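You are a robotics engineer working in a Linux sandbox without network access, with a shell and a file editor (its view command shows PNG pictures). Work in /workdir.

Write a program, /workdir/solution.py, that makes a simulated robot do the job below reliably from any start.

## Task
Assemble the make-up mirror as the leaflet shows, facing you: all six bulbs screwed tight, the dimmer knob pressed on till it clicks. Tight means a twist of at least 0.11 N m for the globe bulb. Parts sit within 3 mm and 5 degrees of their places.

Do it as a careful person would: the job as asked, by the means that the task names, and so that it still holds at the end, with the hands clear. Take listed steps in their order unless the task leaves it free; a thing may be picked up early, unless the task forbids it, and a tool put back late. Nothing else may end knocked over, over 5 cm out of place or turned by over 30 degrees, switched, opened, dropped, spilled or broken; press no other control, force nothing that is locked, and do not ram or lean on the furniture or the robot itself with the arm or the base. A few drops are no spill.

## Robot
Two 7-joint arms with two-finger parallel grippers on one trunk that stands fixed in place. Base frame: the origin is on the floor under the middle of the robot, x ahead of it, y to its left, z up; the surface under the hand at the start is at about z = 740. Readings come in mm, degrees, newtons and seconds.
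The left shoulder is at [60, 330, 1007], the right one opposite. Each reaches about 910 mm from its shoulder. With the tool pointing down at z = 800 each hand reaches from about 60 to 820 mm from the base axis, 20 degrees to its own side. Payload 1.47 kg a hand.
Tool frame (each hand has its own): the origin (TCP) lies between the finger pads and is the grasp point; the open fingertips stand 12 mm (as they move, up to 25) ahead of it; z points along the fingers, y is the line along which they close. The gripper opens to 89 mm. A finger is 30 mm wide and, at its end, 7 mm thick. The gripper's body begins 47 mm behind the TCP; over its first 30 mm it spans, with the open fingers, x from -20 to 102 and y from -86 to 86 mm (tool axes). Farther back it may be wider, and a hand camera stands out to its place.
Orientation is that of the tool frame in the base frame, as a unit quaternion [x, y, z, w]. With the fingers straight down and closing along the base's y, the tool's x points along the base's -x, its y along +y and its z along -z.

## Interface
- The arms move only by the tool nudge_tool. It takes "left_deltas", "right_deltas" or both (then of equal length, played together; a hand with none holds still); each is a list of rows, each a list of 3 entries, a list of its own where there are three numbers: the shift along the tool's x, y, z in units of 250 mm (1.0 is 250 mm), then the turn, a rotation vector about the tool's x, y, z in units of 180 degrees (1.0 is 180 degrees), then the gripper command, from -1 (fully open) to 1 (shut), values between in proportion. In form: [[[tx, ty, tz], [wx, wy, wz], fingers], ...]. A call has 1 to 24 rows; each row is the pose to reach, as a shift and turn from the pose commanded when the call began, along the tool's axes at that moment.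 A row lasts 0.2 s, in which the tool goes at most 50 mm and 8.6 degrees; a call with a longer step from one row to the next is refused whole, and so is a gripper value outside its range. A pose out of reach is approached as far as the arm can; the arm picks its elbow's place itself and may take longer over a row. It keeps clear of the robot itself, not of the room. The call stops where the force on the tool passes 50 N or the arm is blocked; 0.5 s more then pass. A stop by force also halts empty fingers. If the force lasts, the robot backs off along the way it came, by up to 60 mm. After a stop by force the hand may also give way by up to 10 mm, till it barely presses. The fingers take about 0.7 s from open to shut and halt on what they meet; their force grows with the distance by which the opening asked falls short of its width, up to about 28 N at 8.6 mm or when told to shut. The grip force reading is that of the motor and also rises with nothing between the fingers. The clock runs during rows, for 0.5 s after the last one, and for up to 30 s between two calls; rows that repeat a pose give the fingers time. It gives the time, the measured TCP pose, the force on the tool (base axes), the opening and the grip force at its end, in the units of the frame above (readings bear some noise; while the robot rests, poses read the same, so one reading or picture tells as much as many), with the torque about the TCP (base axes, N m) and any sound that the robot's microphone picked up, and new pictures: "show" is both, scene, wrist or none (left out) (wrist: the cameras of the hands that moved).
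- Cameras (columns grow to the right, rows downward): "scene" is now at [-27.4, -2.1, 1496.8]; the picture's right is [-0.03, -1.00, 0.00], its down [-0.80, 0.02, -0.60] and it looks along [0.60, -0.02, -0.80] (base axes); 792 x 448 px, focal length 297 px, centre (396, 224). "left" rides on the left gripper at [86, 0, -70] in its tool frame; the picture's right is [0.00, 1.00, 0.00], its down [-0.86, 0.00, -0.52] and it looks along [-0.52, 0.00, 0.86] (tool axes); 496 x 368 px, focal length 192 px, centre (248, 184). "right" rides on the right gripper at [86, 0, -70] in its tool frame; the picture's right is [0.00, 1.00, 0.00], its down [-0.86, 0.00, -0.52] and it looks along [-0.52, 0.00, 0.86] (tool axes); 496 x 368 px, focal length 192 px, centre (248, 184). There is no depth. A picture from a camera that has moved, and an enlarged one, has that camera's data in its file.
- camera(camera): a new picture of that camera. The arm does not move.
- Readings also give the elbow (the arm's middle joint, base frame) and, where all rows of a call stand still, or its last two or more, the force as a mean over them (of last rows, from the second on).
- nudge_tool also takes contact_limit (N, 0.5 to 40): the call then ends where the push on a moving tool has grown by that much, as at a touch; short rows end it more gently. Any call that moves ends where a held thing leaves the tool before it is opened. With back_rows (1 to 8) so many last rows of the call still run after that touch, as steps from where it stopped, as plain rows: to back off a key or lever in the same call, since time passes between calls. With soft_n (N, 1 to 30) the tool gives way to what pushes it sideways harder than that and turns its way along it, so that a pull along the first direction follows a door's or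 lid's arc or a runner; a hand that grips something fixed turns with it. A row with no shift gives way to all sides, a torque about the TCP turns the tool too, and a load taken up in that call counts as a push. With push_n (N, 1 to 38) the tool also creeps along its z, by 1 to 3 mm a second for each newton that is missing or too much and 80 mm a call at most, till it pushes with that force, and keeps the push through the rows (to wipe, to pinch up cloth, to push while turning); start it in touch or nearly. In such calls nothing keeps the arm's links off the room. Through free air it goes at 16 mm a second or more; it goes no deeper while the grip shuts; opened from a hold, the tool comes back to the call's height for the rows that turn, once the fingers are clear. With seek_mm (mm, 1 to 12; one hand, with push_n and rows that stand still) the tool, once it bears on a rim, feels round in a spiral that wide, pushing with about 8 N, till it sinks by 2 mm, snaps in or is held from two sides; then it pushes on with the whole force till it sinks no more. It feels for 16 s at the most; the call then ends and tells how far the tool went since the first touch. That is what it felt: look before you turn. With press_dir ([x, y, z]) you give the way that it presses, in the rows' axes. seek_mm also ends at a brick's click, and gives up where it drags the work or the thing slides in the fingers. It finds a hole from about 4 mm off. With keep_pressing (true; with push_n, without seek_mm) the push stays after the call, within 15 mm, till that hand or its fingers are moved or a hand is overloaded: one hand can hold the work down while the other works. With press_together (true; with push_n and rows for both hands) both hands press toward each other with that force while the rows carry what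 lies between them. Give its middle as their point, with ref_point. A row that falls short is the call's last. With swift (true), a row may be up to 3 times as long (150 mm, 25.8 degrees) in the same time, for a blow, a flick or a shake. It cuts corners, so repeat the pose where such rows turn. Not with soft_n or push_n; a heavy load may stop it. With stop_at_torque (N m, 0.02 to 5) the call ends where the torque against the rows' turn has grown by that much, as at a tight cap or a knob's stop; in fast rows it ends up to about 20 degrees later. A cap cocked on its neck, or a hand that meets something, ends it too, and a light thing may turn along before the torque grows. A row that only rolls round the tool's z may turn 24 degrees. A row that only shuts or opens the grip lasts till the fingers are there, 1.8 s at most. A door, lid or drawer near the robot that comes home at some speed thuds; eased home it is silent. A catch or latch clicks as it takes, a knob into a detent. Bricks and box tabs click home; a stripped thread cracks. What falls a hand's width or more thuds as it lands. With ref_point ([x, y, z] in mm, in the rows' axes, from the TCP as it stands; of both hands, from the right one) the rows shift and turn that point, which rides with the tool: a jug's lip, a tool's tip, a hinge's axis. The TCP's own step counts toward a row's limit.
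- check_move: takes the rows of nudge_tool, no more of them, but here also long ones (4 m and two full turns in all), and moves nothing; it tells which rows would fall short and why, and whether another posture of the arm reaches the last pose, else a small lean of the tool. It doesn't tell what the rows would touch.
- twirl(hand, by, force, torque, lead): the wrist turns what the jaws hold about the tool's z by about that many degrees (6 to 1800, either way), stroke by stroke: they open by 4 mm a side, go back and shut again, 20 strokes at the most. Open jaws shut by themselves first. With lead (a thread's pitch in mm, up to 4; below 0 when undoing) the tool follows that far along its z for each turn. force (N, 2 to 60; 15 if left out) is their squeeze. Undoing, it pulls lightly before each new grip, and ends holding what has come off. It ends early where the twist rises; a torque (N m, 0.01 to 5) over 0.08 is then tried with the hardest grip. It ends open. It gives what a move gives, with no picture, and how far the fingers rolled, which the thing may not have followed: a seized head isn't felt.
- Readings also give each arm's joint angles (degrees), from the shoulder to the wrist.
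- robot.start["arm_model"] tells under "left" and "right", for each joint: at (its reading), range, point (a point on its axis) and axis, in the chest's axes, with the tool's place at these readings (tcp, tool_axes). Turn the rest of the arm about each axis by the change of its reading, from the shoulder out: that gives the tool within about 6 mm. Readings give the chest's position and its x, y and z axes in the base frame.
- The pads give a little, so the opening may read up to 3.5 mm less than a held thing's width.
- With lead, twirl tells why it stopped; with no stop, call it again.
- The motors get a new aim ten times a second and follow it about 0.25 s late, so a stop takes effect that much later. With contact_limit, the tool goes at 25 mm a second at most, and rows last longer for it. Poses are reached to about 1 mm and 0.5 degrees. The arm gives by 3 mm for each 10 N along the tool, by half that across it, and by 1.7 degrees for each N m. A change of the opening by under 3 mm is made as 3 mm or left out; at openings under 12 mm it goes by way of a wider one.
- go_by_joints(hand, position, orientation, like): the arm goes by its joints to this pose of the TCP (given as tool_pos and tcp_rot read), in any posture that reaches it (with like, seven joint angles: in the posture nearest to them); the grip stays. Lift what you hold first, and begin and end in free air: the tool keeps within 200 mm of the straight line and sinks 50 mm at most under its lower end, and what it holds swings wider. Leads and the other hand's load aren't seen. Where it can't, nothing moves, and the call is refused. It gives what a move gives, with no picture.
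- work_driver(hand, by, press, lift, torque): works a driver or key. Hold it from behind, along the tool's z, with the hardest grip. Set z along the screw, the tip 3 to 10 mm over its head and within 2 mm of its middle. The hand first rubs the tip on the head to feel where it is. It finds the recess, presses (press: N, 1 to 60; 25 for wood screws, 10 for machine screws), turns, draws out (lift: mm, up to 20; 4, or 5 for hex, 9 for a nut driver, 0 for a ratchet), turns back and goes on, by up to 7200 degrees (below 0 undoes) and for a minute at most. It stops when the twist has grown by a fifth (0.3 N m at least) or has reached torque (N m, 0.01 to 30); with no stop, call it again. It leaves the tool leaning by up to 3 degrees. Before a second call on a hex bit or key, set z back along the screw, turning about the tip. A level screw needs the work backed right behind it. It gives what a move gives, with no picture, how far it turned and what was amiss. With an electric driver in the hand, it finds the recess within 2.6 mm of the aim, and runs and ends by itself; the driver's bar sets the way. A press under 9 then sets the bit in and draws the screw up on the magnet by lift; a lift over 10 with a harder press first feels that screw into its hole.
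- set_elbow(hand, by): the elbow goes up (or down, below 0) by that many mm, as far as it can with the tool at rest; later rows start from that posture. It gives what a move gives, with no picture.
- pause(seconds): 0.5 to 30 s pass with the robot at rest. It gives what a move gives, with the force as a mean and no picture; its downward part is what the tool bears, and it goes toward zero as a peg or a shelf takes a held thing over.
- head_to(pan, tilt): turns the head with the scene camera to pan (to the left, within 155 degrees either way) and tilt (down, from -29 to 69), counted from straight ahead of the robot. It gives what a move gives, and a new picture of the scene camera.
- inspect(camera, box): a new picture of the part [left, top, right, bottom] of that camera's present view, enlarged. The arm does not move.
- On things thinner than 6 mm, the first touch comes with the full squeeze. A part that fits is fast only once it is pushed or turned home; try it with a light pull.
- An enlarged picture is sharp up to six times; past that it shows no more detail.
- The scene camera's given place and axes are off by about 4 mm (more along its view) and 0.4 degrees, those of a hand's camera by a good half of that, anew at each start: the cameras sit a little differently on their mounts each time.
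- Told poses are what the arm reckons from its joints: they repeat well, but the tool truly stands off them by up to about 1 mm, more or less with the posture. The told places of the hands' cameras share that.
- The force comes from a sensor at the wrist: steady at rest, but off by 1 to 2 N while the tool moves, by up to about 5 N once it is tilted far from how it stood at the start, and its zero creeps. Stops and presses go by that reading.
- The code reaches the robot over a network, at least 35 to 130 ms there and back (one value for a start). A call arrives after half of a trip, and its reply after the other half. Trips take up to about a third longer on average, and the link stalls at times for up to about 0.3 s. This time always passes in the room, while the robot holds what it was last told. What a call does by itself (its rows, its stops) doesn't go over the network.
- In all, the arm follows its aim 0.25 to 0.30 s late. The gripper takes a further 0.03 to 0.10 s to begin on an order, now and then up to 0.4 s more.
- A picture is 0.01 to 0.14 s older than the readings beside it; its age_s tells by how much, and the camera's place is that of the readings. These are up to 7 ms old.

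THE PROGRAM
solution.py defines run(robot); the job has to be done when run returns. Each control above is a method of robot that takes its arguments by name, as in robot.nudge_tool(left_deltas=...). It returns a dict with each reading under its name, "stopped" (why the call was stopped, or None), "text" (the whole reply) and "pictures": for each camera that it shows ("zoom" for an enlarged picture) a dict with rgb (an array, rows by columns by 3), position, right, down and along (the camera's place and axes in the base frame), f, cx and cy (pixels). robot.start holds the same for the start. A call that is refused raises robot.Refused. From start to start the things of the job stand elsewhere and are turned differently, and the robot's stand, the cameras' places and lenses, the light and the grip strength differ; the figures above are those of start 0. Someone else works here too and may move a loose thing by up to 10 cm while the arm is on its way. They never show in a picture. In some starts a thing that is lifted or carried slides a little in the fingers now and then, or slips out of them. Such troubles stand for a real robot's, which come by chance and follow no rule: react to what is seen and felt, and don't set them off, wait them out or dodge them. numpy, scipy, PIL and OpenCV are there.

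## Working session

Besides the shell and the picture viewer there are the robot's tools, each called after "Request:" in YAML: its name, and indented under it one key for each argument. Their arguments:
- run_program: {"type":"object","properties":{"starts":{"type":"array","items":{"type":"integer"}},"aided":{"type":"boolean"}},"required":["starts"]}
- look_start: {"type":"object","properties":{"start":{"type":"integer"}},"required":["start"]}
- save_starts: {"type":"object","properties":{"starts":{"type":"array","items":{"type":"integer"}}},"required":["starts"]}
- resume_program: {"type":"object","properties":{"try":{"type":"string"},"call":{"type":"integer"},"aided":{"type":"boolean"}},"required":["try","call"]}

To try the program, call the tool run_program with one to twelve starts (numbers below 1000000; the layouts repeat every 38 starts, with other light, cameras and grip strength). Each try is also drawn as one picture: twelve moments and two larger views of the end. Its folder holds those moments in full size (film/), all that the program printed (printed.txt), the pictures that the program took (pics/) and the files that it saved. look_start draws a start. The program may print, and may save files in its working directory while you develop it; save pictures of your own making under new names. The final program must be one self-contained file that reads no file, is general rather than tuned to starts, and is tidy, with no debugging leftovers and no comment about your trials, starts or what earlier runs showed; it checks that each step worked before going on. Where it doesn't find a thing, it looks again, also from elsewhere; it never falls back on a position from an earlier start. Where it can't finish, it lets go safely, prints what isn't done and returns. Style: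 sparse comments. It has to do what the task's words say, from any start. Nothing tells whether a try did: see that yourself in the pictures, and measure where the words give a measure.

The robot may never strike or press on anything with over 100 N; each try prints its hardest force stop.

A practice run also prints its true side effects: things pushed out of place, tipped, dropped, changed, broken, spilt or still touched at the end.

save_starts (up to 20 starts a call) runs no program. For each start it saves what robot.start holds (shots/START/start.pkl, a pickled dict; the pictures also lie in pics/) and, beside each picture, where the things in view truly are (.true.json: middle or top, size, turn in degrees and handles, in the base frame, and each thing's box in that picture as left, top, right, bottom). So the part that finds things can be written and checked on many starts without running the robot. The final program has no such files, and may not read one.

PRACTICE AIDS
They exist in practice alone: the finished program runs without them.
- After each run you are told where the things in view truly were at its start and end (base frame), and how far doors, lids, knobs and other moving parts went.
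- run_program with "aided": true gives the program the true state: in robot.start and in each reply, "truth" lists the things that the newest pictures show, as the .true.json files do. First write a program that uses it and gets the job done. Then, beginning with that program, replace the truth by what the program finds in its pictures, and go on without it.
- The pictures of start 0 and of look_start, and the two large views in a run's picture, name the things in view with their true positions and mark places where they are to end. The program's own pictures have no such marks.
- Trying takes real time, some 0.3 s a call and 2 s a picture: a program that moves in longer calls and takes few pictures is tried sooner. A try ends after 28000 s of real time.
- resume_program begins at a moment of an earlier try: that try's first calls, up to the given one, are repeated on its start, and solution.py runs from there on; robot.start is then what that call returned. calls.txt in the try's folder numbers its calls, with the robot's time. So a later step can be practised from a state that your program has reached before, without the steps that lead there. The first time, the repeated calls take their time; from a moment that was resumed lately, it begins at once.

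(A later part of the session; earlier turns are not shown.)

```bash
cd /workdir && cat src/h_*.py src/i_*.py
```

```text
    # -- 1: the foot

    def foot_goal(self, ignored=()):
        """A clear place near the robot where the foot, with the frame in it, faces the robot."""
        rest = self.spot('rest')
        poses = np.array([flat(rest[0] + x, self.table[1] + y, TABLE, -90) for x in range(150, 330, 5) for y in range(-90, 91, 10)])
        frame = as_balls([(SEATS['frame'] @ S, half, r) for S, half, r in SHAPES['frame'][:1]])
        body, bulbs = np.vstack([as_balls(SHAPES['foot']), frame]), set(self.lying()) - set(ignored)
        gaps = self.room.hand_clearance(poses, body, ('foot', 'table', *self.fitted, *ignored))
        elbow_room = self.room.hand_clearance(poses, body, set(self.room.things) - bulbs)
        x, y = poses[:, 0, 3], poses[:, 1, 3]
        cost = x / 8 + np.abs(y) / 60 + (y - self.table[1]) ** 2 / 2500 + np.maximum(0, 13 - gaps) * 2 + np.maximum(0, 50 - elbow_room) / 8
        return poses[np.argmin(cost)]

    def foot_path(self, A, B):
        """A cost and poses that carry the foot from A to B, as low as can be."""
        body, swing = as_balls(SHAPES['foot']), wrap(yaw_of(B) - yaw_of(A))
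        middle = (A[:3, 3] + B[:3, 3]) / 2
        turning = sorted((middle + (x, y, 0) for x in range(-30, 91, 20) for y in range(-90, 91, 30)),
                         key=lambda p: norm(p - A[:3, 3]) + norm(p - B[:3, 3]))
        for height in (9, 24, 80):
            up = shift(0, 0, height)
            for point in [None] + turning:
                turns = [] if point is None else [flat(*point, yaw_of(A) + swing * s) for s in (0, .5, 1)]
                path = [up @ T for T in (A, *turns, B)]
                gaps = self.room.hand_clearance(path[:1] + between(path, 15, 6), body, ('foot', 'table', *self.fitted))
                ramp = np.arange(len(gaps)) * 1.5 - .5
                if (gaps > np.minimum(7, np.minimum(gaps[0] + ramp, gaps[-1] + ramp[::-1]))).all():
                    return height / 4 + len(gaps) / 10, path + [B]
        return np.inf, [B]

    def foot_paths(self, A, goal):
        """(cost, path) for carrying the foot to its goal or a part of the way."""
        body, swing = as_balls(SHAPES['foot']), wrap(yaw_of(goal) - yaw_of(A))
        ends = [(0, goal)]
        for share in (.7, .5, .3, 0):
            stops = np.array([shift(x, y, 0) @ goal @ turn(Z, (share - 1) * swing) for x in range(0, 91, 10) for y in range(-60, 61, 20)])
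            stops = stops[self.room.hand_clearance(stops, body, ('foot', 'table', *self.fitted)) > 10]
            ends += [(15 + abs(swing) * (1 - share) / 8, B) for B in stops[np.argsort(norm(stops[:, :3, 3] - goal[:3, 3]))[:1]]
                     if abs(swing) * share > 15 or norm(B[:3, 3] - A[:3, 3]) > 30]
        return [(base + cost, path) for base, B in ends for cost, path in [self.foot_path(A, B)]]

    def take_foot(self, goal):
        """Grips the foot's block, across it or by its ends; gives the arm and the way to carry it."""
        A, tries = self.places['foot'], []
        paths = self.foot_paths(A, goal)
        for size, across, base in ((33.5, 0, 0), (65.5, 90, 6)):
            grasps = [(base + tilt / 15, leaning(SLOT - (15 - tilt / 9) * Z, tilt, across + toward, roll) @ shift(0, 0, 12 - tip_depth(size)))
                      for tilt in (0, 12, 24, 36, 46) for toward in (0, 180)[:2 if tilt else 1] for roll in (0, 180)]
            tries += [(arm, size, [(c + cost + arm.strain(np.array(path) @ G).max(), G, path) for c, G in grasps for cost, path in paths])
                      for arm in self.arms]
        for arm, size, moves in sorted(tries, key=lambda t: min(cost + t[0].strain(A @ G) for cost, G, _ in t[2])):
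            arm.other.park()
            try:
                return arm, moves[self.take(arm, 'foot', moves, size, fit_foot, 105)][2]
            except Cramped:
                continue
        raise Cramped('the foot is out of reach')

    def look_at_foot(self, arm, local=(0, 0, 20)):
        point = apply(self.places['foot'], local)
        self.hover(arm, point, 230)
        picture = arm.camera.look(point, 140)
        score, T = match(picture, foot_outline, [self.places['foot'] @ turn(Z, a) for a in range(-6, 7, 2)], 12)
        share, T = fit_foot(picture, T)
        if share < .5:
            raise Trouble('the foot is not where it was')
        self.note('foot', T)
        return T

    def turn_foot(self):
        self.stand = self.foot_goal(self.lying())
        self.stand_bulbs(lambda: self.in_the_way('foot'))
        goal = self.stand = self.foot_goal()
        for _ in range(5):
            A = self.places['foot']
            if abs(wrap(yaw_of(A) + 90)) < 2 and norm(A[:3, 3] - goal[:3, 3]) < 12:
                return self.fitted.add('foot')
            arm, path = self.take_foot(goal)
            arm.move(shift(0, 0, path[0][2, 3] - TABLE) @ arm.pose, step=6, settle=1)
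            arm.move(*[T @ arm.grasp for T in path[1:-1]], step=15, swing=6, settle=1)
            arm.move(shift(0, 0, 8) @ path[-1] @ arm.grasp, step=20)
            arm.move(path[-1] @ arm.grasp, step=2, settle=1)
            self.release(arm, arm.opening + 14)
            self.note('foot', path[-1])
            self.look_at_foot(arm)
        raise Trouble('the foot does not face the robot')

    # -- 2 and 3: the knob and the dish

    def fetch_round(self, name, size, refit, depths, rolls):
        """Brings the knob or the dish over its seat on the foot; gives the arm that holds it."""
        arm, seat = self.arms_by(self.spot(name))[0], SEATS[name]
        arm.other.park()
        self.look_round(arm, self.spot(name))
        share, T = refit(arm.camera.look(self.spot(name), size), self.places[name])
        if share < .45:
            raise Trouble(f'the {name} is not where it was')
        self.note(name, T)
        seats = np.array([self.places['foot'] @ seat @ turn(Z, roll) for roll in rolls])
        grasps = [(tilt / 6 - depth / 3, leaning(-depth * Z, tilt, toward, roll) @ shift(0, 0, -tip_depth(size) - tilt / 4))
                  for depth in depths for tilt in (0, 14, 28) for toward in range(0, 360, 20) for roll in ((0, 180) if tilt else (0,))]

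        def costs(G):
            gaps = self.roomy(seats @ G, size + 11, skip=(name,))
            return arm.strain(seats @ G) + np.where(gaps > .5, np.maximum(0, 5 - gaps), np.inf)

        grasps = [(c + costs(G).min(), G, None) for c, G in grasps]
        try:
            self.take(arm, name, grasps, size, refit)
        except Cramped:
            self.stand_bulbs(lambda: self.in_the_way(name))
            arm.other.park()
            self.take(arm, name, grasps, size, refit)
        self.lift(arm)
        self.check_hold(arm, size, refit)
        ways = [(c, [shift(0, 0, up) @ S @ arm.grasp for up in (75, 0)]) for c, S in zip(costs(arm.grasp), seats)]
        seat = seat @ turn(Z, rolls[arm.reach(ways)])
        picture = arm.camera.look(apply(self.places['foot'] @ seat, -15 * Z), 75)
        share, T = fit_foot(picture, self.places['foot'])
        if share < .3:
            raise Trouble('the foot is not where it was')
        self.note('foot', T)
        arm.move(shift(0, 0, 28) @ T @ seat @ arm.grasp, step=20, settle=1)
        self.check_hold(arm, size, refit)
        return arm, T @ seat

    def fit_knob(self):
        arm, seat = self.fetch_round('knob', 26, fit_knob, (14.5, 12), (0,))
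        for _ in range(3):
            arm.move(shift(0, 0, 17) @ seat @ arm.grasp, step=6, settle=1)
            self.check_hold(arm, 26, fit_knob)
            if norm(rotvec(inv(seat) @ arm.load)) < 2.5:
                break
        if not arm.insert(seat, -Z, 10, step=1.5):
            raise Trouble('the knob does not find its shaft')
        # Pressed straight down, the outstretched arm would drag the knob outward.
        inward = unit((arm.chain.points[1] - seat[:3, 3]) * (1, 1, 0))
        for push in (12, 17, 21):
            if not self.snaps:
                arm.press(unit(.2 * inward - Z), push, 8)
        self.release(arm, 37)
        self.fitted.add('knob')
        self.note('knob', seat)

    def press_knob(self):
        """Presses a knob that has not clicked yet with the shut fingers."""
        arm = self.arms_by(self.spot('knob'))[0]
        arm.other.park()
        top = apply(self.look_at_foot(arm) @ SEATS['knob'], 8 * Z)
        pokes = np.array([leaning(top, tilt, 0, roll) @ shift(0, 0, -tip_depth(0)) for tilt in (0, 12) for roll in range(0, 360, 30)])
        gaps = self.roomy(shift(0, 0, -8) @ pokes, 0, skip=('knob', 'foot'))
        ways = [(arm.strain(P) if gap > 3 else np.inf, [shift(0, 0, 60) @ P, P]) for P, gap in zip(pokes, gaps)]
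        P = pokes[arm.reach(ways, width=0)]
        arm.move(shift(0, 0, 5) @ P, step=20, settle=1)
        arm.press(-Z, 36, 15)
        self.snaps += P[2, 3] - arm.pose[2, 3] > 7
        arm.move(shift(0, 0, 60) @ arm.pose, step=20)
        if not self.snaps:
            raise Trouble('the knob does not click')

    def fit_dish(self):
        arm, seat = self.fetch_round('dish', 56, fit_dish, (16, 12), range(0, 360, 20))
        arm.move(shift(0, 0, 9) @ seat @ arm.grasp, step=10, settle=1)
        if not arm.insert(seat, -Z, 2.8, step=1.5):
            raise Trouble('the dish does not go into its ring')
        self.release(arm, 67)
        share, T = fit_dish(arm.camera.look(seat[:3, 3], 45), seat)
        if share < .45 or norm(T[:3, 3] - seat[:3, 3]) > 3 or angle(T[:3, 2], Z) > 4:
            raise Trouble('the dish does not sit in its ring')
        self.fitted.add('dish')

    # -- 4: the frame

    def frame_ways(self):
        """The two ways of the hand to the top edge of the lying frame, and on up."""
        return [[shift(0, 0, 70) @ G @ shift(0, 0, -50), G @ shift(0, 0, -30), G, shift(0, 0, 170) @ G @ shift(0, 0, 60)]
                for G in (self.places['frame'] @ top_grasp(16, side, 11, PITCH) for side in (-1, 1))]

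    def raise_frame(self, arm):
        """Takes the frame by its top edge, tips it up on its tongue, takes it deeper and lifts it."""
        F, ways, width = self.places['frame'], self.frame_ways(), 48

        def tipped(degrees):
            T = turn(F[:3, 0], min(degrees, 17), apply(F, (0, -100, -9))) @ F
            return turn(F[:3, 0], max(degrees - 17, 0), apply(T, TONGUE_END - 9 * Z)) @ T

        gaps = [self.room.hand_clearance(between(way[:3], 15, 8), hand_balls(width), ('frame',)).min() for way in ways]
        side = (-1, 1)[arm.reach([(max(0, 8 - gap) if gap > 0 else np.inf, way) for gap, way in zip(gaps, ways)], width=width)]
        picture = arm.camera.look(apply(F, SOCKETS), 20)
        share, F = settle(picture, frame_outline, F)
        if share < .4:
            raise Trouble('the frame is not where it was')
        G = F @ top_grasp(16, side, 11, PITCH)
        arm.move(G @ shift(0, 0, -30), settle=1)
        if arm.move(G, step=6, settle=1, contact_limit=6) or not 26 < arm.grip(0) < 40:
            arm.grip(width)
            raise Trouble('the fingers missed the frame')
        arc = [G] + [tipped(a) @ top_grasp(18, side, 0, PITCH - a) for a in (6, 12, 17, 23, 29, PITCH)]
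        arm.move(*arc[1:], step=15, settle=1)
        arm.grip(26)
        arm.move(arm.pose @ shift(0, 0, 36), step=10, settle=1)
        if not 14 < arm.grip(0) < 24:
            raise Trouble('the frame left the fingers')
        arm.held, arm.grasp = 'frame', top_grasp(54, side)
        self.raised = arm.side, arm.grasp, arc
        self.forget('frame')
        arm.move(shift(0, 0, 90) @ arm.pose, step=15, settle=1)

    def lay_frame(self):
        """Lays the frame back on its rest, the way it was raised."""
        side, grasp, arc = self.raised
        arm = getattr(self, side)
        if arm is not self.bearer:
            self.hand_over(arm.other, [grasp])
        stand = arc[-1] @ shift(0, 0, 36) @ inv(grasp) @ arm.grasp
        arm.travel(shift(0, 0, 90) @ stand, stand, step=25)
        arm.move(shift(0, 0, 10) @ stand, step=20)
        arm.move(stand, step=2, contact_limit=3)
        arm.grip(26)
        arm.move(arc[-1], step=10, settle=1)
        arm.grip(0)
        arm.move(*arc[-2::-1], step=15, settle=1)
        self.release(arm, 48)

    def see_frame(self, camera, T, doubt=(6, 6, 6, 3, 3, 3)):
        picture = camera.look(apply(T, [*SOCKETS, TONGUE_END]), 30)
        guess = match(picture, frame_outline, [T @ turn(Z, a) for a in range(-8, 9)], 20)[1]
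        return best(fit([picture], frame_outline, G, doubt, 4) for G in (T, guess))

    def check_frame(self, arm, doubt):
        """Looks how the frame hangs in the fingers."""
        if not 14 < arm.opening < 25:
            raise Slipped('the frame left the fingers')
        share, T = self.see_frame(self.scene, arm.load, doubt)
        if share < .45:
            raise Trouble('the frame is not seen in the fingers')
        arm.grasp = inv(T) @ arm.pose
        return T

    def hand_over(self, giver, grasps):
        """The other hand takes the upright frame by one of these grasps."""
        taker, sign = giver.other, getattr(self, self.raised[0]).sign
        places = [pose((x, self.table[1] / 2 + y * sign, z), np.array([-Y, Z, -X]).T)
                  for x, y, z in ((450, 20, 1020), (420, 50, 1020), (480, 0, 1040), (400, 80, 1040))]
        U = places[giver.reach([(i, [U @ giver.grasp]) for i, U in enumerate(places)], step=30)]
        giver.move(U @ giver.grasp, settle=1)
        U = self.check_frame(giver, (3, 3, 1, 1, 1, 3))
        self.note('frame', U)
        try:
            G = U @ grasps[taker.reach([(0, [U @ G @ shift(0, 0, -100), U @ G]) for G in grasps], width=45)]
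        finally:
            self.forget('frame')
        if taker.move(G, step=6, settle=1, contact_limit=6) or not 14 < taker.grip(0) < 24:
            taker.move(taker.pose, width=45, settle=3)
            taker.move(G @ shift(0, 0, -100), step=25)
            raise Trouble('the other hand missed the frame')
        giver.grip(50)
        giver.held, taker.held, taker.grasp = None, 'frame', inv(U) @ G
        giver.move(giver.pose @ shift(0, 0, -85), step=25)

    def fit_frame(self):
        if not self.bearer:
            self.stand_bulbs(lambda: self.lying() + self.in_the_way('frame'))
            arm = self.left if self.places['frame'][1, 1] > 0 else self.right
            arm.other.park()
            self.raise_frame(arm)
        if self.bearer.side == self.raised[0]:
            sign = self.bearer.sign
            self.hand_over(self.bearer, [pointing((62 * sign, 45, 0), -sign * X, side * Y) for side in (1, -1)])
        arm = self.bearer
        self.insert_frame(arm)
        arm.press(-Z, 8, 5)
        self.release(arm, 45, 70)
        self.fitted.add('frame')
        seat = self.places['foot'] @ SEATS['frame']
        share, T = self.see_frame(self.scene, seat)
        self.note('frame', T if share > .6 else seat)

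    def insert_frame(self, arm):
        """Dips a corner of the tongue into the slot, leans it against the slot's walls, rights it and lowers it."""
        side, foot = -arm.sign, self.places['foot']
        corner, nook = TONGUE_END + (23 * side, 0, 9), SLOT + (23.6 * side, -9.6, 0)

        def at(inset, height, tilt):
            lean = turn(X, 12 * tilt) @ turn(Y, 5 * side * tilt) @ pose(rotation=SEATS['frame'][:3, :3])
            return foot @ shift(nook + (-side * inset, inset, height)) @ lean @ shift(-corner) @ arm.grasp

        def felt():
            return apply(inv(foot) @ arm.load, corner) - nook

        arm.travel(at(3, 40, 0), at(3, 10, 1), at(0, -32, 0), step=25, skip=('foot',))
        for _ in range(3):
            arm.move(at(3, 18, 0), step=15, settle=1)
            self.check_frame(arm, (3, 3, .5, .2, .2, 3))
            share, T = fit_foot(self.scene.look(foot[:3, 3], 110), foot)
            if share < .3 or norm(T[:3, 3] - foot[:3, 3]) > 4:
                raise Trouble('the foot is not where it was')
            nook = SLOT + (23.6 * side, -9.6, 0)
            arm.move(at(3, 14, 1), at(3, 5, 1), step=12, swing=3, settle=1)
            arm.move(at(3, -4.5, 1), step=1.5, settle=1, contact_limit=2)
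            depth = felt()[2]
            if depth < -2:
                arm.move(at(-2.5, depth - .5, 1), step=2, settle=1)
                nook = nook + felt() * (1, 1, 0)
                arm.move(at(-.5, depth - .5, 1), at(-.5, min(depth - 1.5, -4), 0), step=8, swing=2)
                arm.move(at(-.3, -8, 0), at(.5, -14, 0), at(.5, -35, 0), step=3, contact_limit=5)
                if felt()[2] < -27:
                    return
            arm.move(shift(0, 0, 15 - felt()[2]) @ arm.pose, step=6)
        raise Trouble('the frame does not go into its slot')
```

```bash
cd /workdir && cat src/j_*.py src/k_*.py; cat dev/dbg.py dev/e16.py dev/e15.py dev/mk.sh
```

```text
    # -- 5: the bulbs

    def fetch_bulb(self, arm, name):
        """Takes a standing bulb end on and draws it out of its holder."""
        floor = self.spot(self.holder_under(self.spot(name))) - 13 * Z

        def refit(picture, T):
            share, centre = fit_globe(picture, match(picture, globe_outline, [shift(T[:3, 3])], 12, 1)[1][:3, 3])
            aside = norm((centre - floor)[:2])
            return share * (aside < 13), pointing(centre, floor - centre if aside > 3.5 else -Z, T[:3, 0])

        self.note(name, bulb_at(level(self.spot(name), floor[2] + BULB_TIP), -Z))
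        grasps = [(0, turn(Z, roll) @ shift(0, 0, -END_DEPTH), None) for roll in range(0, 360, 15)]
        self.take(arm, name, grasps, 2 * GLOBE, refit, square=True)
        taken = arm.pose
        arm.move(taken @ shift(0, 0, -20), taken @ shift(0, 0, -70), step=20, settle=1)
        self.check_bulb(arm)
        arm.source = taken @ inv(arm.grasp)

    def check_bulb(self, arm):
        """Looks how a bulb held end on sits in the fingers."""
        picture = arm.camera.look(apply(arm.load, [0 * Z, 22 * Z]), 27)
        share, B = fit_held(picture, arm.load)
        if abs(arm.opening - 2 * GLOBE + 1.5) > 5:
            raise Slipped('the bulb left the fingers')
        if share < .45:
            raise Trouble('the bulb is not seen in the fingers')
        arm.grasp = inv(pointing(B[:3, 3], B[:3, 2], arm.pose[:3, 0])) @ arm.pose

    def socket(self, k, mouth=None):
        """A socket's pose; a seen mouth tells how the frame leans in its slot."""
        if mouth is None:
            return self.places['frame'] @ shift(SOCKETS[k])
        M = self.places['foot'] @ SEATS['frame'] @ shift(SOCKETS[k])
        lean = np.degrees((apply(inv(M), mouth)[2] + 1) / (SOCKETS[k] - TONGUE_END)[1])
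        M = pose(mouth, (M @ turn(X, np.clip(lean, -2.3, 2.3)))[:3, :3])
        self.note('frame', M @ shift(-SOCKETS[k]))
        return M

    def face_socket(self, arm, k, grasp, width=None):
        """Brings the hand before a socket, with room for long strokes; gives their first roll and their span."""
        M, rolls = self.socket(k), np.arange(0, 675, 15)
        gaps = self.roomy([facing(M, TIGHT + END_DEPTH, roll) for roll in rolls], 50, ('frame', lit(k)), ())
        sweeps = [(first, span, gaps[(rolls >= first) & (rolls <= first + span)].min())
                  for span in (300, 255, 210, 165, 135, 105) for first in rolls[:24]]
        ways = [(3000 / span + max(0, 12 - gap) / 3 if gap > 4 else np.inf,
                 [facing(M, out, first + roll) @ grasp for out, roll in ((85, 0), (LOOSE, 0), (LOOSE, span / 2), (TIGHT, span))])
                for first, span, gap in sweeps]
        return sweeps[arm.reach(ways, width=width)][:2]

    def see_socket(self, arm, k):
        M = self.socket(k)
        picture = arm.camera.look(M[:3, 3], 32)
        M = match(picture, mouth_outline, [M @ shift(0, 0, out) for out in (0, -6, 6, -12, 12)], 12, 1)[1]
        share, M = fit([picture], mouth_outline, M, (4, 4, 6, 0, 0, 0), 1.5)
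        if share < .55:
            raise Trouble('a socket is not where it was')
        return self.socket(k, M[:3, 3])

    def standing_out(self, arm):
        """How far the held globe is seen to stand out from the socket."""
        share, out = fit_collar(arm.camera.look(apply(arm.load, LOOSE * Z), 26), arm.load)
        return out if share > .5 else np.nan

    def start_thread(self, arm, k, first, span):
        """Sets the held bulb into a socket and turns it till the thread holds it against a light pull."""
        for push in (1, 1.5, 2, 2.5):
            M = self.see_socket(arm, k)
            self.check_bulb(arm)
            if angle(arm.grasp[:3, 2], Z) > 9:
                raise Trouble('the bulb sits askew in the fingers')
            axis = inv(arm.grasp)
            arm.move(facing(M, 44, first) @ arm.grasp, step=15, settle=1)
            arm.move(facing(M, LOOSE - push, first) @ arm.grasp, step=1.5, settle=1, contact_limit=4)
            if not self.standing_out(arm) > LOOSE + 1.5:
                start = arm.pose
                cocked = arm.roll(span, span * LEAD, 8, axis, stop_at_torque=.12)
                before, turned = self.standing_out(arm), rolled(start, arm.pose)
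                if not cocked:
                    resisted = arm.move(arm.pose @ shift(0, 0, -2.5), step=1.25, settle=1, contact_limit=4)
                    if resisted or max(before - 1.5, TIGHT + 2) < self.standing_out(arm) < min(before + 1.5, LOOSE - .3):
                        return turned
                arm.roll(-turned, -turned * LEAD, 8, axis)
            if arm.move(facing(M, 50, first) @ arm.grasp, step=2, contact_limit=4):
                return 0
            arm.move(facing(M, 85, first) @ arm.grasp, settle=1)
        raise Trouble('a bulb does not catch in its socket')

    def regrip(self, arm, k, first):
        """Shuts the open fingers on a globe that sits in its socket."""
        out = max(TIGHT, LOOSE - self.turned[k] * LEAD)
        B = facing(self.socket(k), out, first)
        share, B = fit_limb(arm.camera.look(B[:3, 3], 34), B, 12)
        if share < .55:
            self.see_socket(arm, k)
            del self.turned[k]
            self.fitted.remove(lit(k))
            self.forget(lit(k))
            raise Slipped('a bulb fell out of its socket')
        B = facing(self.socket(k, apply(B, out * Z)), out, first)
        self.note(lit(k), B)
        arm.move(B @ shift(0, 0, -END_DEPTH), step=15, settle=1)
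        idle = arm.twist
        if abs(arm.grip(0) - 2 * GLOBE + 1.5) > 4:
            raise Trouble('the fingers missed a bulb')
        return idle

    def tighten(self, arm, k, first, span):
        """Turns a started bulb stroke by stroke, at last in small steps, till it holds the twist."""
        seated = self.turned[k] > FREE_TURNS + 150
        for _ in range(20):
            idle, start = self.regrip(arm, k, first), arm.pose
            for pace, end in ((22, min(span, FREE_TURNS - self.turned[k])), (8, span)):
                rest = end - rolled(start, arm.pose)
                if rest > 2 * pace and not seated:
                    seated = arm.roll(rest, rest * LEAD, pace, stop_at_torque=.12)
            steps = 0
            while seated and rolled(start, arm.pose) < span and idle - arm.twist < TWIST:
                arm.roll(3, pace=3)
                steps += 1
                seated = steps < 3 or idle - arm.twist > .06
            held, turned = arm.twist, rolled(start, arm.pose)
            self.turned[k] += turned
            arm.grip(49)
            if arm.twist - held > TWIST - .02 and self.turned[k] > FREE_TURNS:
                self.tight.add(k)
                return arm.move(arm.pose @ shift(0, 0, -65), step=25)
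            seated = seated or arm.twist - held > .09
            arm.roll(-turned)
        raise Trouble('a bulb does not come tight')

    def fit_bulb(self):
        """Screws in one more bulb."""
        for k in set(self.turned) - self.tight:
            arm = self.arms[k % 2]
            arm.other.park()
            return self.tighten(arm, k, *self.face_socket(arm, k, shift(0, 0, -END_DEPTH), 49))
        name = self.next_bulb()
        arm = self.arms_by(self.spot(name))[0]
        k = max(set(range(6)) - self.tight, key=lambda k: (self.arms[k % 2] is arm, k))
        self.fetch_bulb(arm, name)
        first, span = self.face_socket(arm, k, arm.grasp)
        start = facing(self.socket(k), 0, first)
        self.turned[k] = self.start_thread(arm, k, first, span)
        self.fitted.add(lit(k))
        self.note(lit(k), arm.load)
        arm.grip(49)
        arm.held = None
        arm.roll(-rolled(start, arm.pose))
        self.tighten(arm, k, first, span)

    def frame_lean(self):
        """How far the middle of the finished frame stands ahead of its place."""
        seat = self.places['foot'] @ SEATS['frame']
        picture = self.scene.look(apply(seat, SOCKETS + TIGHT * Z), 35)
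        share, T = fit([picture], lamps_outline, seat @ shift(TONGUE_END), (1, .5, 1, 3, 1.5, 1), 8)
        if share < .5:
            raise Trouble('the mirror is not where it was')
        return apply(inv(seat) @ T, -TONGUE_END)[2]

    def right_frame(self):
        """The bulbs tip the frame forward. Tipping it back slides its tongue to the slot's front wall, which holds it upright."""
        arm = self.arms_by(self.spot('foot'))[0]
        for push, limit in ((12, 1.5), (14, 3), (15, 3)):
            self.survey()
            if self.frame_lean() < limit:
                break
            top = self.places['foot'] @ SEATS['frame'] @ shift(0, 112, 9)
            pokes = np.array([facing(top, tip_depth(0), roll) for roll in range(0, 360, 15)])
            gaps = self.roomy(pokes @ shift(0, 0, push), 0, ('frame',), ())
            ways = [(max(0, 20 - gap) if gap > 8 else np.inf, [P @ shift(0, 0, -90), P]) for P, gap in zip(pokes, gaps)]
            P = pokes[arm.reach(ways, width=0)]
            arm.move(P @ shift(0, 0, -18), step=25, settle=1)
            arm.move(P @ shift(0, 0, push), step=3, settle=1, contact_limit=6)
            arm.move(P @ shift(0, 0, -12), step=2)
            arm.move(P @ shift(0, 0, -90), step=25)
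        self.righted = True

    def next_bulb(self):
        """The name of a bulb that stands in a holder and has been looked at."""
        for _ in range(6):
            if not self.loose('bulb'):
                self.search('bulb')
            self.stand_bulbs(self.lying)
            standing = [name for name in self.loose('bulb') if name not in self.lying()]
            if not standing:
                break
            name = min(standing, key=lambda n: (self.arms_by(self.spot(n))[0].parked, self.spot(n)[0]))
            arm = self.arms_by(self.spot(name))[0]
            arm.other.park()
            if name in self.seen:
                return name
            self.look_round(arm, self.spot(name))
        raise Trouble('no bulb can be taken end on')

    # -- setbacks

    def sweep(self, kind):
        """Looks over the table with the hands' cameras while something of this kind is missing."""
        for x, y in ((330, 200), (130, 330), (480, 160), (380, 430), (130, 100)):
            for arm in self.arms:
                if not self.missing(kind):
                    return
                point = self.table + (x, y * arm.sign, 0)
                arm.other.park()
                try:
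                    picture = self.look_round(arm, point, reach=190)
                except Cramped:
                    continue
                if kind in ROUND:
                    self.note_round(kind, picture, point, 190)
                elif kind != 'bulb':
                    (self.note_foot if kind == 'foot' else self.note_frame)(picture, point, 190)

    def search(self, kind):
        """Looks for a missing thing with the scene camera, then with the hands' cameras."""
        self.survey()
        self.sweep(kind)
        if not self.loose(kind):
            raise Trouble(f'no {kind} is to be seen')

    def set_down(self, arm):
        """Puts the held thing back where it was taken, or failing that straight down."""
        T = arm.source
        try:
            if arm.held != 'foot':
                if arm.load[2, 3] < TABLE + 85:
                    arm.move(shift(0, 0, 30) @ arm.pose, step=5, contact_limit=8)
                arm.travel(*[shift(0, 0, up) @ T @ arm.grasp for up in (60, 0)])
                arm.move(shift(0, 0, 17) @ T @ arm.grasp, step=20)
                if self.holder_under(T[:3, 3]):
                    arm.insert(T, -Z, 7)
        except Slipped:
            return
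        except Trouble as trouble:
            print(f'Setback: {trouble}.')
        arm.move(shift(0, 0, TABLE - arm.pose[2, 3]) @ arm.pose, step=5, contact_limit=2.5)

    def clear_hand(self, arm):
        """Lets go of what the hand holds, unless it is the frame, and draws it back from what is near."""
        if arm.held and arm.opening > 10:
            if arm is self.bearer:
                return arm.move(shift(0, 0, 40) @ arm.pose, step=10, contact_limit=15)
            self.set_down(arm)
        arm.held = None
        if arm.width < arm.opening - 3:
            arm.grip(min(89, arm.opening + 10))
        if self.room.hand_clearance(arm.pose, arm.balls()) < 30:
            arm.move(arm.pose @ shift(0, 0, -65), step=15, contact_limit=15)

    def next_step(self):
        if not self.calibrated:
            return self.prepare
        if 'knob' in self.fitted and 'foot' in self.fitted and not self.snaps:
            return self.press_knob
        for name, step in (('foot', self.turn_foot), ('knob', self.fit_knob), ('dish', self.fit_dish), ('frame', self.fit_frame)):
            if name not in self.fitted:
                if self.bearer:
                    return step if name == 'frame' else self.lay_frame
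                return step if name in self.places else lambda: self.search(name)
        return self.fit_bulb if len(self.tight) < 6 else None if self.righted else self.right_frame

    def work(self):
        """Takes the steps in their order; after a setback it clears the hands, looks again and goes on."""
        unsure = False
        while self.in_a_row < 6 and self.setbacks < 25:
            try:
                if unsure:
                    for arm in self.arms:
                        self.clear_hand(arm)
                    self.survey() if self.calibrated else None
                    unsure = False
                step = self.next_step()
                if step is None:
                    self.survey()
                    if self.next_step() is None:
                        return
                else:
                    step()
                    self.in_a_row, self.left.vain, self.right.vain = 0, [], []
            except Exception as trouble:
                print(f'Setback: {trouble}.')
                self.in_a_row, self.setbacks, unsure = self.in_a_row + 1, self.setbacks + 1, True
                for arm in self.arms:
                    arm.vain.append(arm.pose)

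    def finish(self):
        for arm in self.arms:
            for act in (self.lay_frame if self.bearer else lambda: None, lambda: self.clear_hand(arm), arm.park):
                try:
                    act()
                except Exception as trouble:
                    print(f'Setback: {trouble}.')
        undone = [f'the {name} is not in place' for name in ('foot', 'knob', 'dish', 'frame') if name not in self.fitted]
        undone += [f'{6 - len(self.tight)} of the bulbs are not tight'] * (len(self.tight) < 6)
        print('Not done: ' + '; '.join(undone) + '.' if undone else 'The mirror is assembled and all six bulbs are tight.')


def run(robot):
    job = Job(robot)
    job.work()
    job.finish()


# ---- development only
import time as _time, pickle as _pickle, builtins as _b, os as _os, traceback as _tb
np.set_printoptions(precision=2, suppress=True, linewidth=200)
_LOG = None if _os.environ.get('FAKE') else open('log.txt', 'w')
def print(*a, **k):
    if a and str(a[0]).startswith('Setback'):
        e = __import__('sys').exc_info()[1]
        if not isinstance(e, Trouble): _b.print('BUG', _tb.format_exc()[-900:], file=_LOG); _b.print('BUG', repr(e))
        _b.print(*a)
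    _b.print(*a, **k, file=_LOG, flush=True)
def _f(v, d=1): return '[' + ' '.join(f'{x:.{d}f}' for x in v) + ']'
def _call(job, name, **k):
    try: r = getattr(job.robot, name)(**k)
    except job.robot.Refused as e: print('REFUSED', name, _f(k.get('like', []), 0), e); raise
    job.state = r = {**job.state, **r}; job.calls = getattr(job, 'calls', 0) + 1; job.snaps += 'heard: snap' in r['text']
    for t in r.get('truth') or []:
        if name in ('inspect', 'camera'): job.__dict__.setdefault('truths', []).append((job.calls, t))
    if name in ('inspect', 'camera'):
        if k['camera'] != 'scene' and name == 'inspect' and _os.environ.get('CAMLOG', ''):
            print('   cam', _f((inv(getattr(job, k['camera']).pose) @ camera_pose(r['pictures']['zoom']))[:3, 3], 2))
        return r
    h = k.get('hand') or ('left' if 'left_deltas' in k else 'right' if 'right_deltas' in k else getattr(job, '_h', 'left'))
    job._h = h
    extra = [l for l in r['text'].split('\n') if not l.startswith(('t:', 'left_', 'right_', 'chest', 'head pan', 'truth', 'left joints', 'right joints'))]
    o = ' '.join(f'{a}={b}' for a, b in k.items() if a not in ('left_deltas', 'right_deltas', 'hand', 'position', 'orientation', 'like', 'press_dir', 'ref_point'))
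    n = len(k.get(h + '_deltas', []))
    if 'like' in k: o += f"like={_f(k['like'], 0)} off={np.abs(np.array(k['like']) - r[h + '_joint angles']).max():.0f}"
    print(f"#{job.calls} t={r['t']} {name[:4]}{n or ''} {h[0].upper()} {o} p={_f(r[h+'_tool_pos'])} F={_f(r[h+'_contact_force'])} T={_f(r[h+'_torque'],2)} op={r[h+'_opening']} q={_f(r[h+'_joint angles'],0)}", ' | '.join(extra)[:300])
    return r
Bench.call = _call
def _wrap(cls, name, after=None, quiet=False):
    f = getattr(cls, name)
    def g(self, *a, **k):
        quiet or print(f'>> {name}', *[x.side if isinstance(x, Arm) else x for x in a if isinstance(x, (str, Arm))]); t = _time.process_time()
        try: r = f(self, *a, **k)
        except Trouble as e: print(f'!! {name}: {e}'); raise
        if after: after(self, r, *a)
        return r
    setattr(cls, name, g)
def tcentre(name, T):
    k = name.split()[0]
    return apply(T, {'bulb': (0, 0, 10.7), 'knob': (0, 0, -9), 'dish': (0, 0, -13), 'foot': (0, 0, 27), 'frame': (0, -31, 8), 'board': (0, 0, 2.5)}[k])
def versus(job, name, T, tag=''):
    """compares a pose with the newest truth"""
    key = {'bulb': 'globe', 'frame': 'mirror frame'}.get(name.split()[0], name.split()[0]); c = tcentre(name, T)
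    L = [(n, t) for n, t in getattr(job, 'truths', [])[-150:] if key in t['name']]
    if not L: return
    near = [(n, t) for n, t in L if norm(np.array(t['centre']) - c) < 25] or L
    n, t = max(near, key=lambda x: (x[0], -norm(np.array(x[1]['centre']) - c)))
    tilt = angle(T[:3, 2], -Z if key == 'globe' else Z)
    print(f"   {tag} {name} at {_f(c)} err {_f(c - t['centre'])} yaw {yaw_of(T):.1f}/{t['yaw']} tilt {tilt:.1f}/{t['tilt']} (#{n})")
def _places(job, r, *a):
    for n, T in job.places.items():
        if n.split()[0] in ('bulb', 'knob', 'dish', 'foot', 'frame') and n not in job.fitted and (not a or norm(T[:3, 3] - a[1]) < 150): versus(job, n, T)
_wrap(Bench, 'survey', _places); _wrap(Bench, 'look_round', _places)
_wrap(Bench, 'calibrate', lambda j, r, arm: (print('   mount', arm.camera.mount), versus(j, 'frame', j.places['frame'])))
_wrap(Bench, 'take', lambda j, r, arm, *a: print('   grasp', _f(inv(arm.grasp)[:3, 3]), 'axis', _f(arm.grasp[2, :3], 2), 'tool', _f(arm.pose[:3, 2], 2)))
_wrap(Job, 'look_at_foot', lambda j, r, *a: versus(j, 'foot', r))
_wrap(Bench, 'check_hold', lambda j, r, arm, *a: (print('   grasp', _f(inv(arm.grasp)[:3, 3]), 'axis', _f(arm.grasp[2, :3], 2)), versus(j, arm.held, arm.load)))
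for _n in ('stand_bulb', 'turn_foot', 'fit_knob', 'press_knob', 'fit_dish', 'fit_frame', 'lay_frame', 'hand_over', 'insert_frame', 'fit_bulb', 'clear_hand', 'set_down', 'search'):
    if hasattr(Job, _n): _wrap(Job, _n)
def save(job, tag):
    S = {k: v for k, v in job.__dict__.items() if not callable(v) and k not in ('robot', 'left', 'right', 'arms', 'scene', 'room', 'truths', 'state')}
    D = dict(S=S, things=job.room.things, start=job.first, lens=job.scene.lens, smount=job.scene.mount, state={k: v for k, v in job.state.items() if k != 'pictures'},
             arms=[dict(mount=a.camera.mount, **{k: v for k, v in a.__dict__.items() if k not in ('job', 'room', 'chain', 'camera', 'other')}) for a in job.arms])
    S.pop('first'); _pickle.dump(D, open(f'state_{tag}.pkl', 'wb')); print(f'== saved {tag} at call {job.calls}')
def begin(robot, path=None):
    if not path:
        job = Job(robot); job.first = robot.start; return job
    D = _pickle.load(open(path, 'rb')); now = robot.start
    class R:
        start, Refused = D['start'], robot.Refused
        def __getattr__(s, n): return getattr(robot, n)
    job = Job(R()); job.first = D['start']; job.state = {**D['state'], **now, 'pictures': {'scene': D['lens']}}
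    job.scene = Camera(job, 'scene', lambda: np.eye(4)); job.scene.mount = D['smount']; job.__dict__.update(D['S']); job.room.things = D['things']
    for a, d in zip(job.arms, D['arms']): a.camera.mount = d.pop('mount'); a.__dict__.update(d)
    return job
def steps(job, *names):
    try:
        for n in names: getattr(job, n)(); save(job, n)
    except Exception:
        print(_tb.format_exc()[-700:]); _b.print('FAILED', _tb.format_exc()[-100:]); save(job, 'failed'); return True
def _show(name, f):
    def after(j, r, *a): print(f'   {name}:', f(j, r, *a))
    _wrap(Job, name, after, True)
_show('check_bulb', lambda j, r, arm: f"grasp {_f(inv(arm.grasp)[:3, 3], 2)} axis {_f(arm.grasp[2, :3], 3)}")
_show('see_socket', lambda j, r, arm, k: f"{k} {_f(r[:3, 3])} z {_f(r[:3, 2], 3)} vs seat {_f(apply(inv(j.places['foot'] @ SEATS['frame'] @ shift(SOCKETS[k])), r[:3, 3]))}")
_show('face_socket', lambda j, r, *a: r)
_show('standing_out', lambda j, r, *a: f'{r:.1f}')
_show('start_thread', lambda j, r, *a: r)
_show('regrip', lambda j, r, arm, k, *a: f"idle {r:.3f} turned {j.turned[k]:.0f} at {_f(j.spot(lit(k)))}")
_show('tighten', lambda j, r, arm, k, *a: f"turned {j.turned[k]:.0f}")
_show('check_frame', lambda j, r, arm, *a: (versus(j, 'frame', r), f"grasp {_f(arm.grasp[:3, 3])} {_f(rotvec(arm.grasp))}")[1])
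def _next(job, _f0=Job.next_step):
    step = _f0(job)
    if step and job.scene and hasattr(job, 'first'): save(job, f'c{job.calls}')
    if 'knob' in job.fitted: versus(job, 'knob', job.places['knob'])
    if getattr(job, 'until', None) and job.until(job): raise KeyboardInterrupt
    return step
Job.next_step = _next
def go(job, until=None):
    job.until = until
    try:
        job.work(); job.finish()
    except KeyboardInterrupt: pass
    except Exception:
        print(_tb.format_exc()[-1200:]); _b.print('CRASH', _tb.format_exc()[-150:]); save(job, 'failed')
    _b.print('setbacks', job.setbacks, 'fitted', len(job.fitted), 'tight', len(job.tight), 'cpu', int(_time.process_time()))
_show('frame_lean', lambda j, r: (versus(j, 'frame', j.places['foot'] @ SEATS['frame']), versus(j, 'foot', j.places['foot']), f'{r:.2f}')[2])
_wrap(Job, 'right_frame')
def run(robot):
    go(begin(robot))
def run(robot):
    job = begin(robot, '/workdir/runs/022_start0/state_framed.pkl'); job.calls = 205; job.forget('bulb 29'); job.fitted |= {'foot'}; job.calibrated = True; job.snaps = 1
    go(job, lambda j: len(j.tight) >= 2 or j.setbacks > 1)
cd /workdir; cat src/*.py dev/dbg.py dev/$1.py > solution.py; python3 -c "import ast;ast.parse(open('solution.py').read())"
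```

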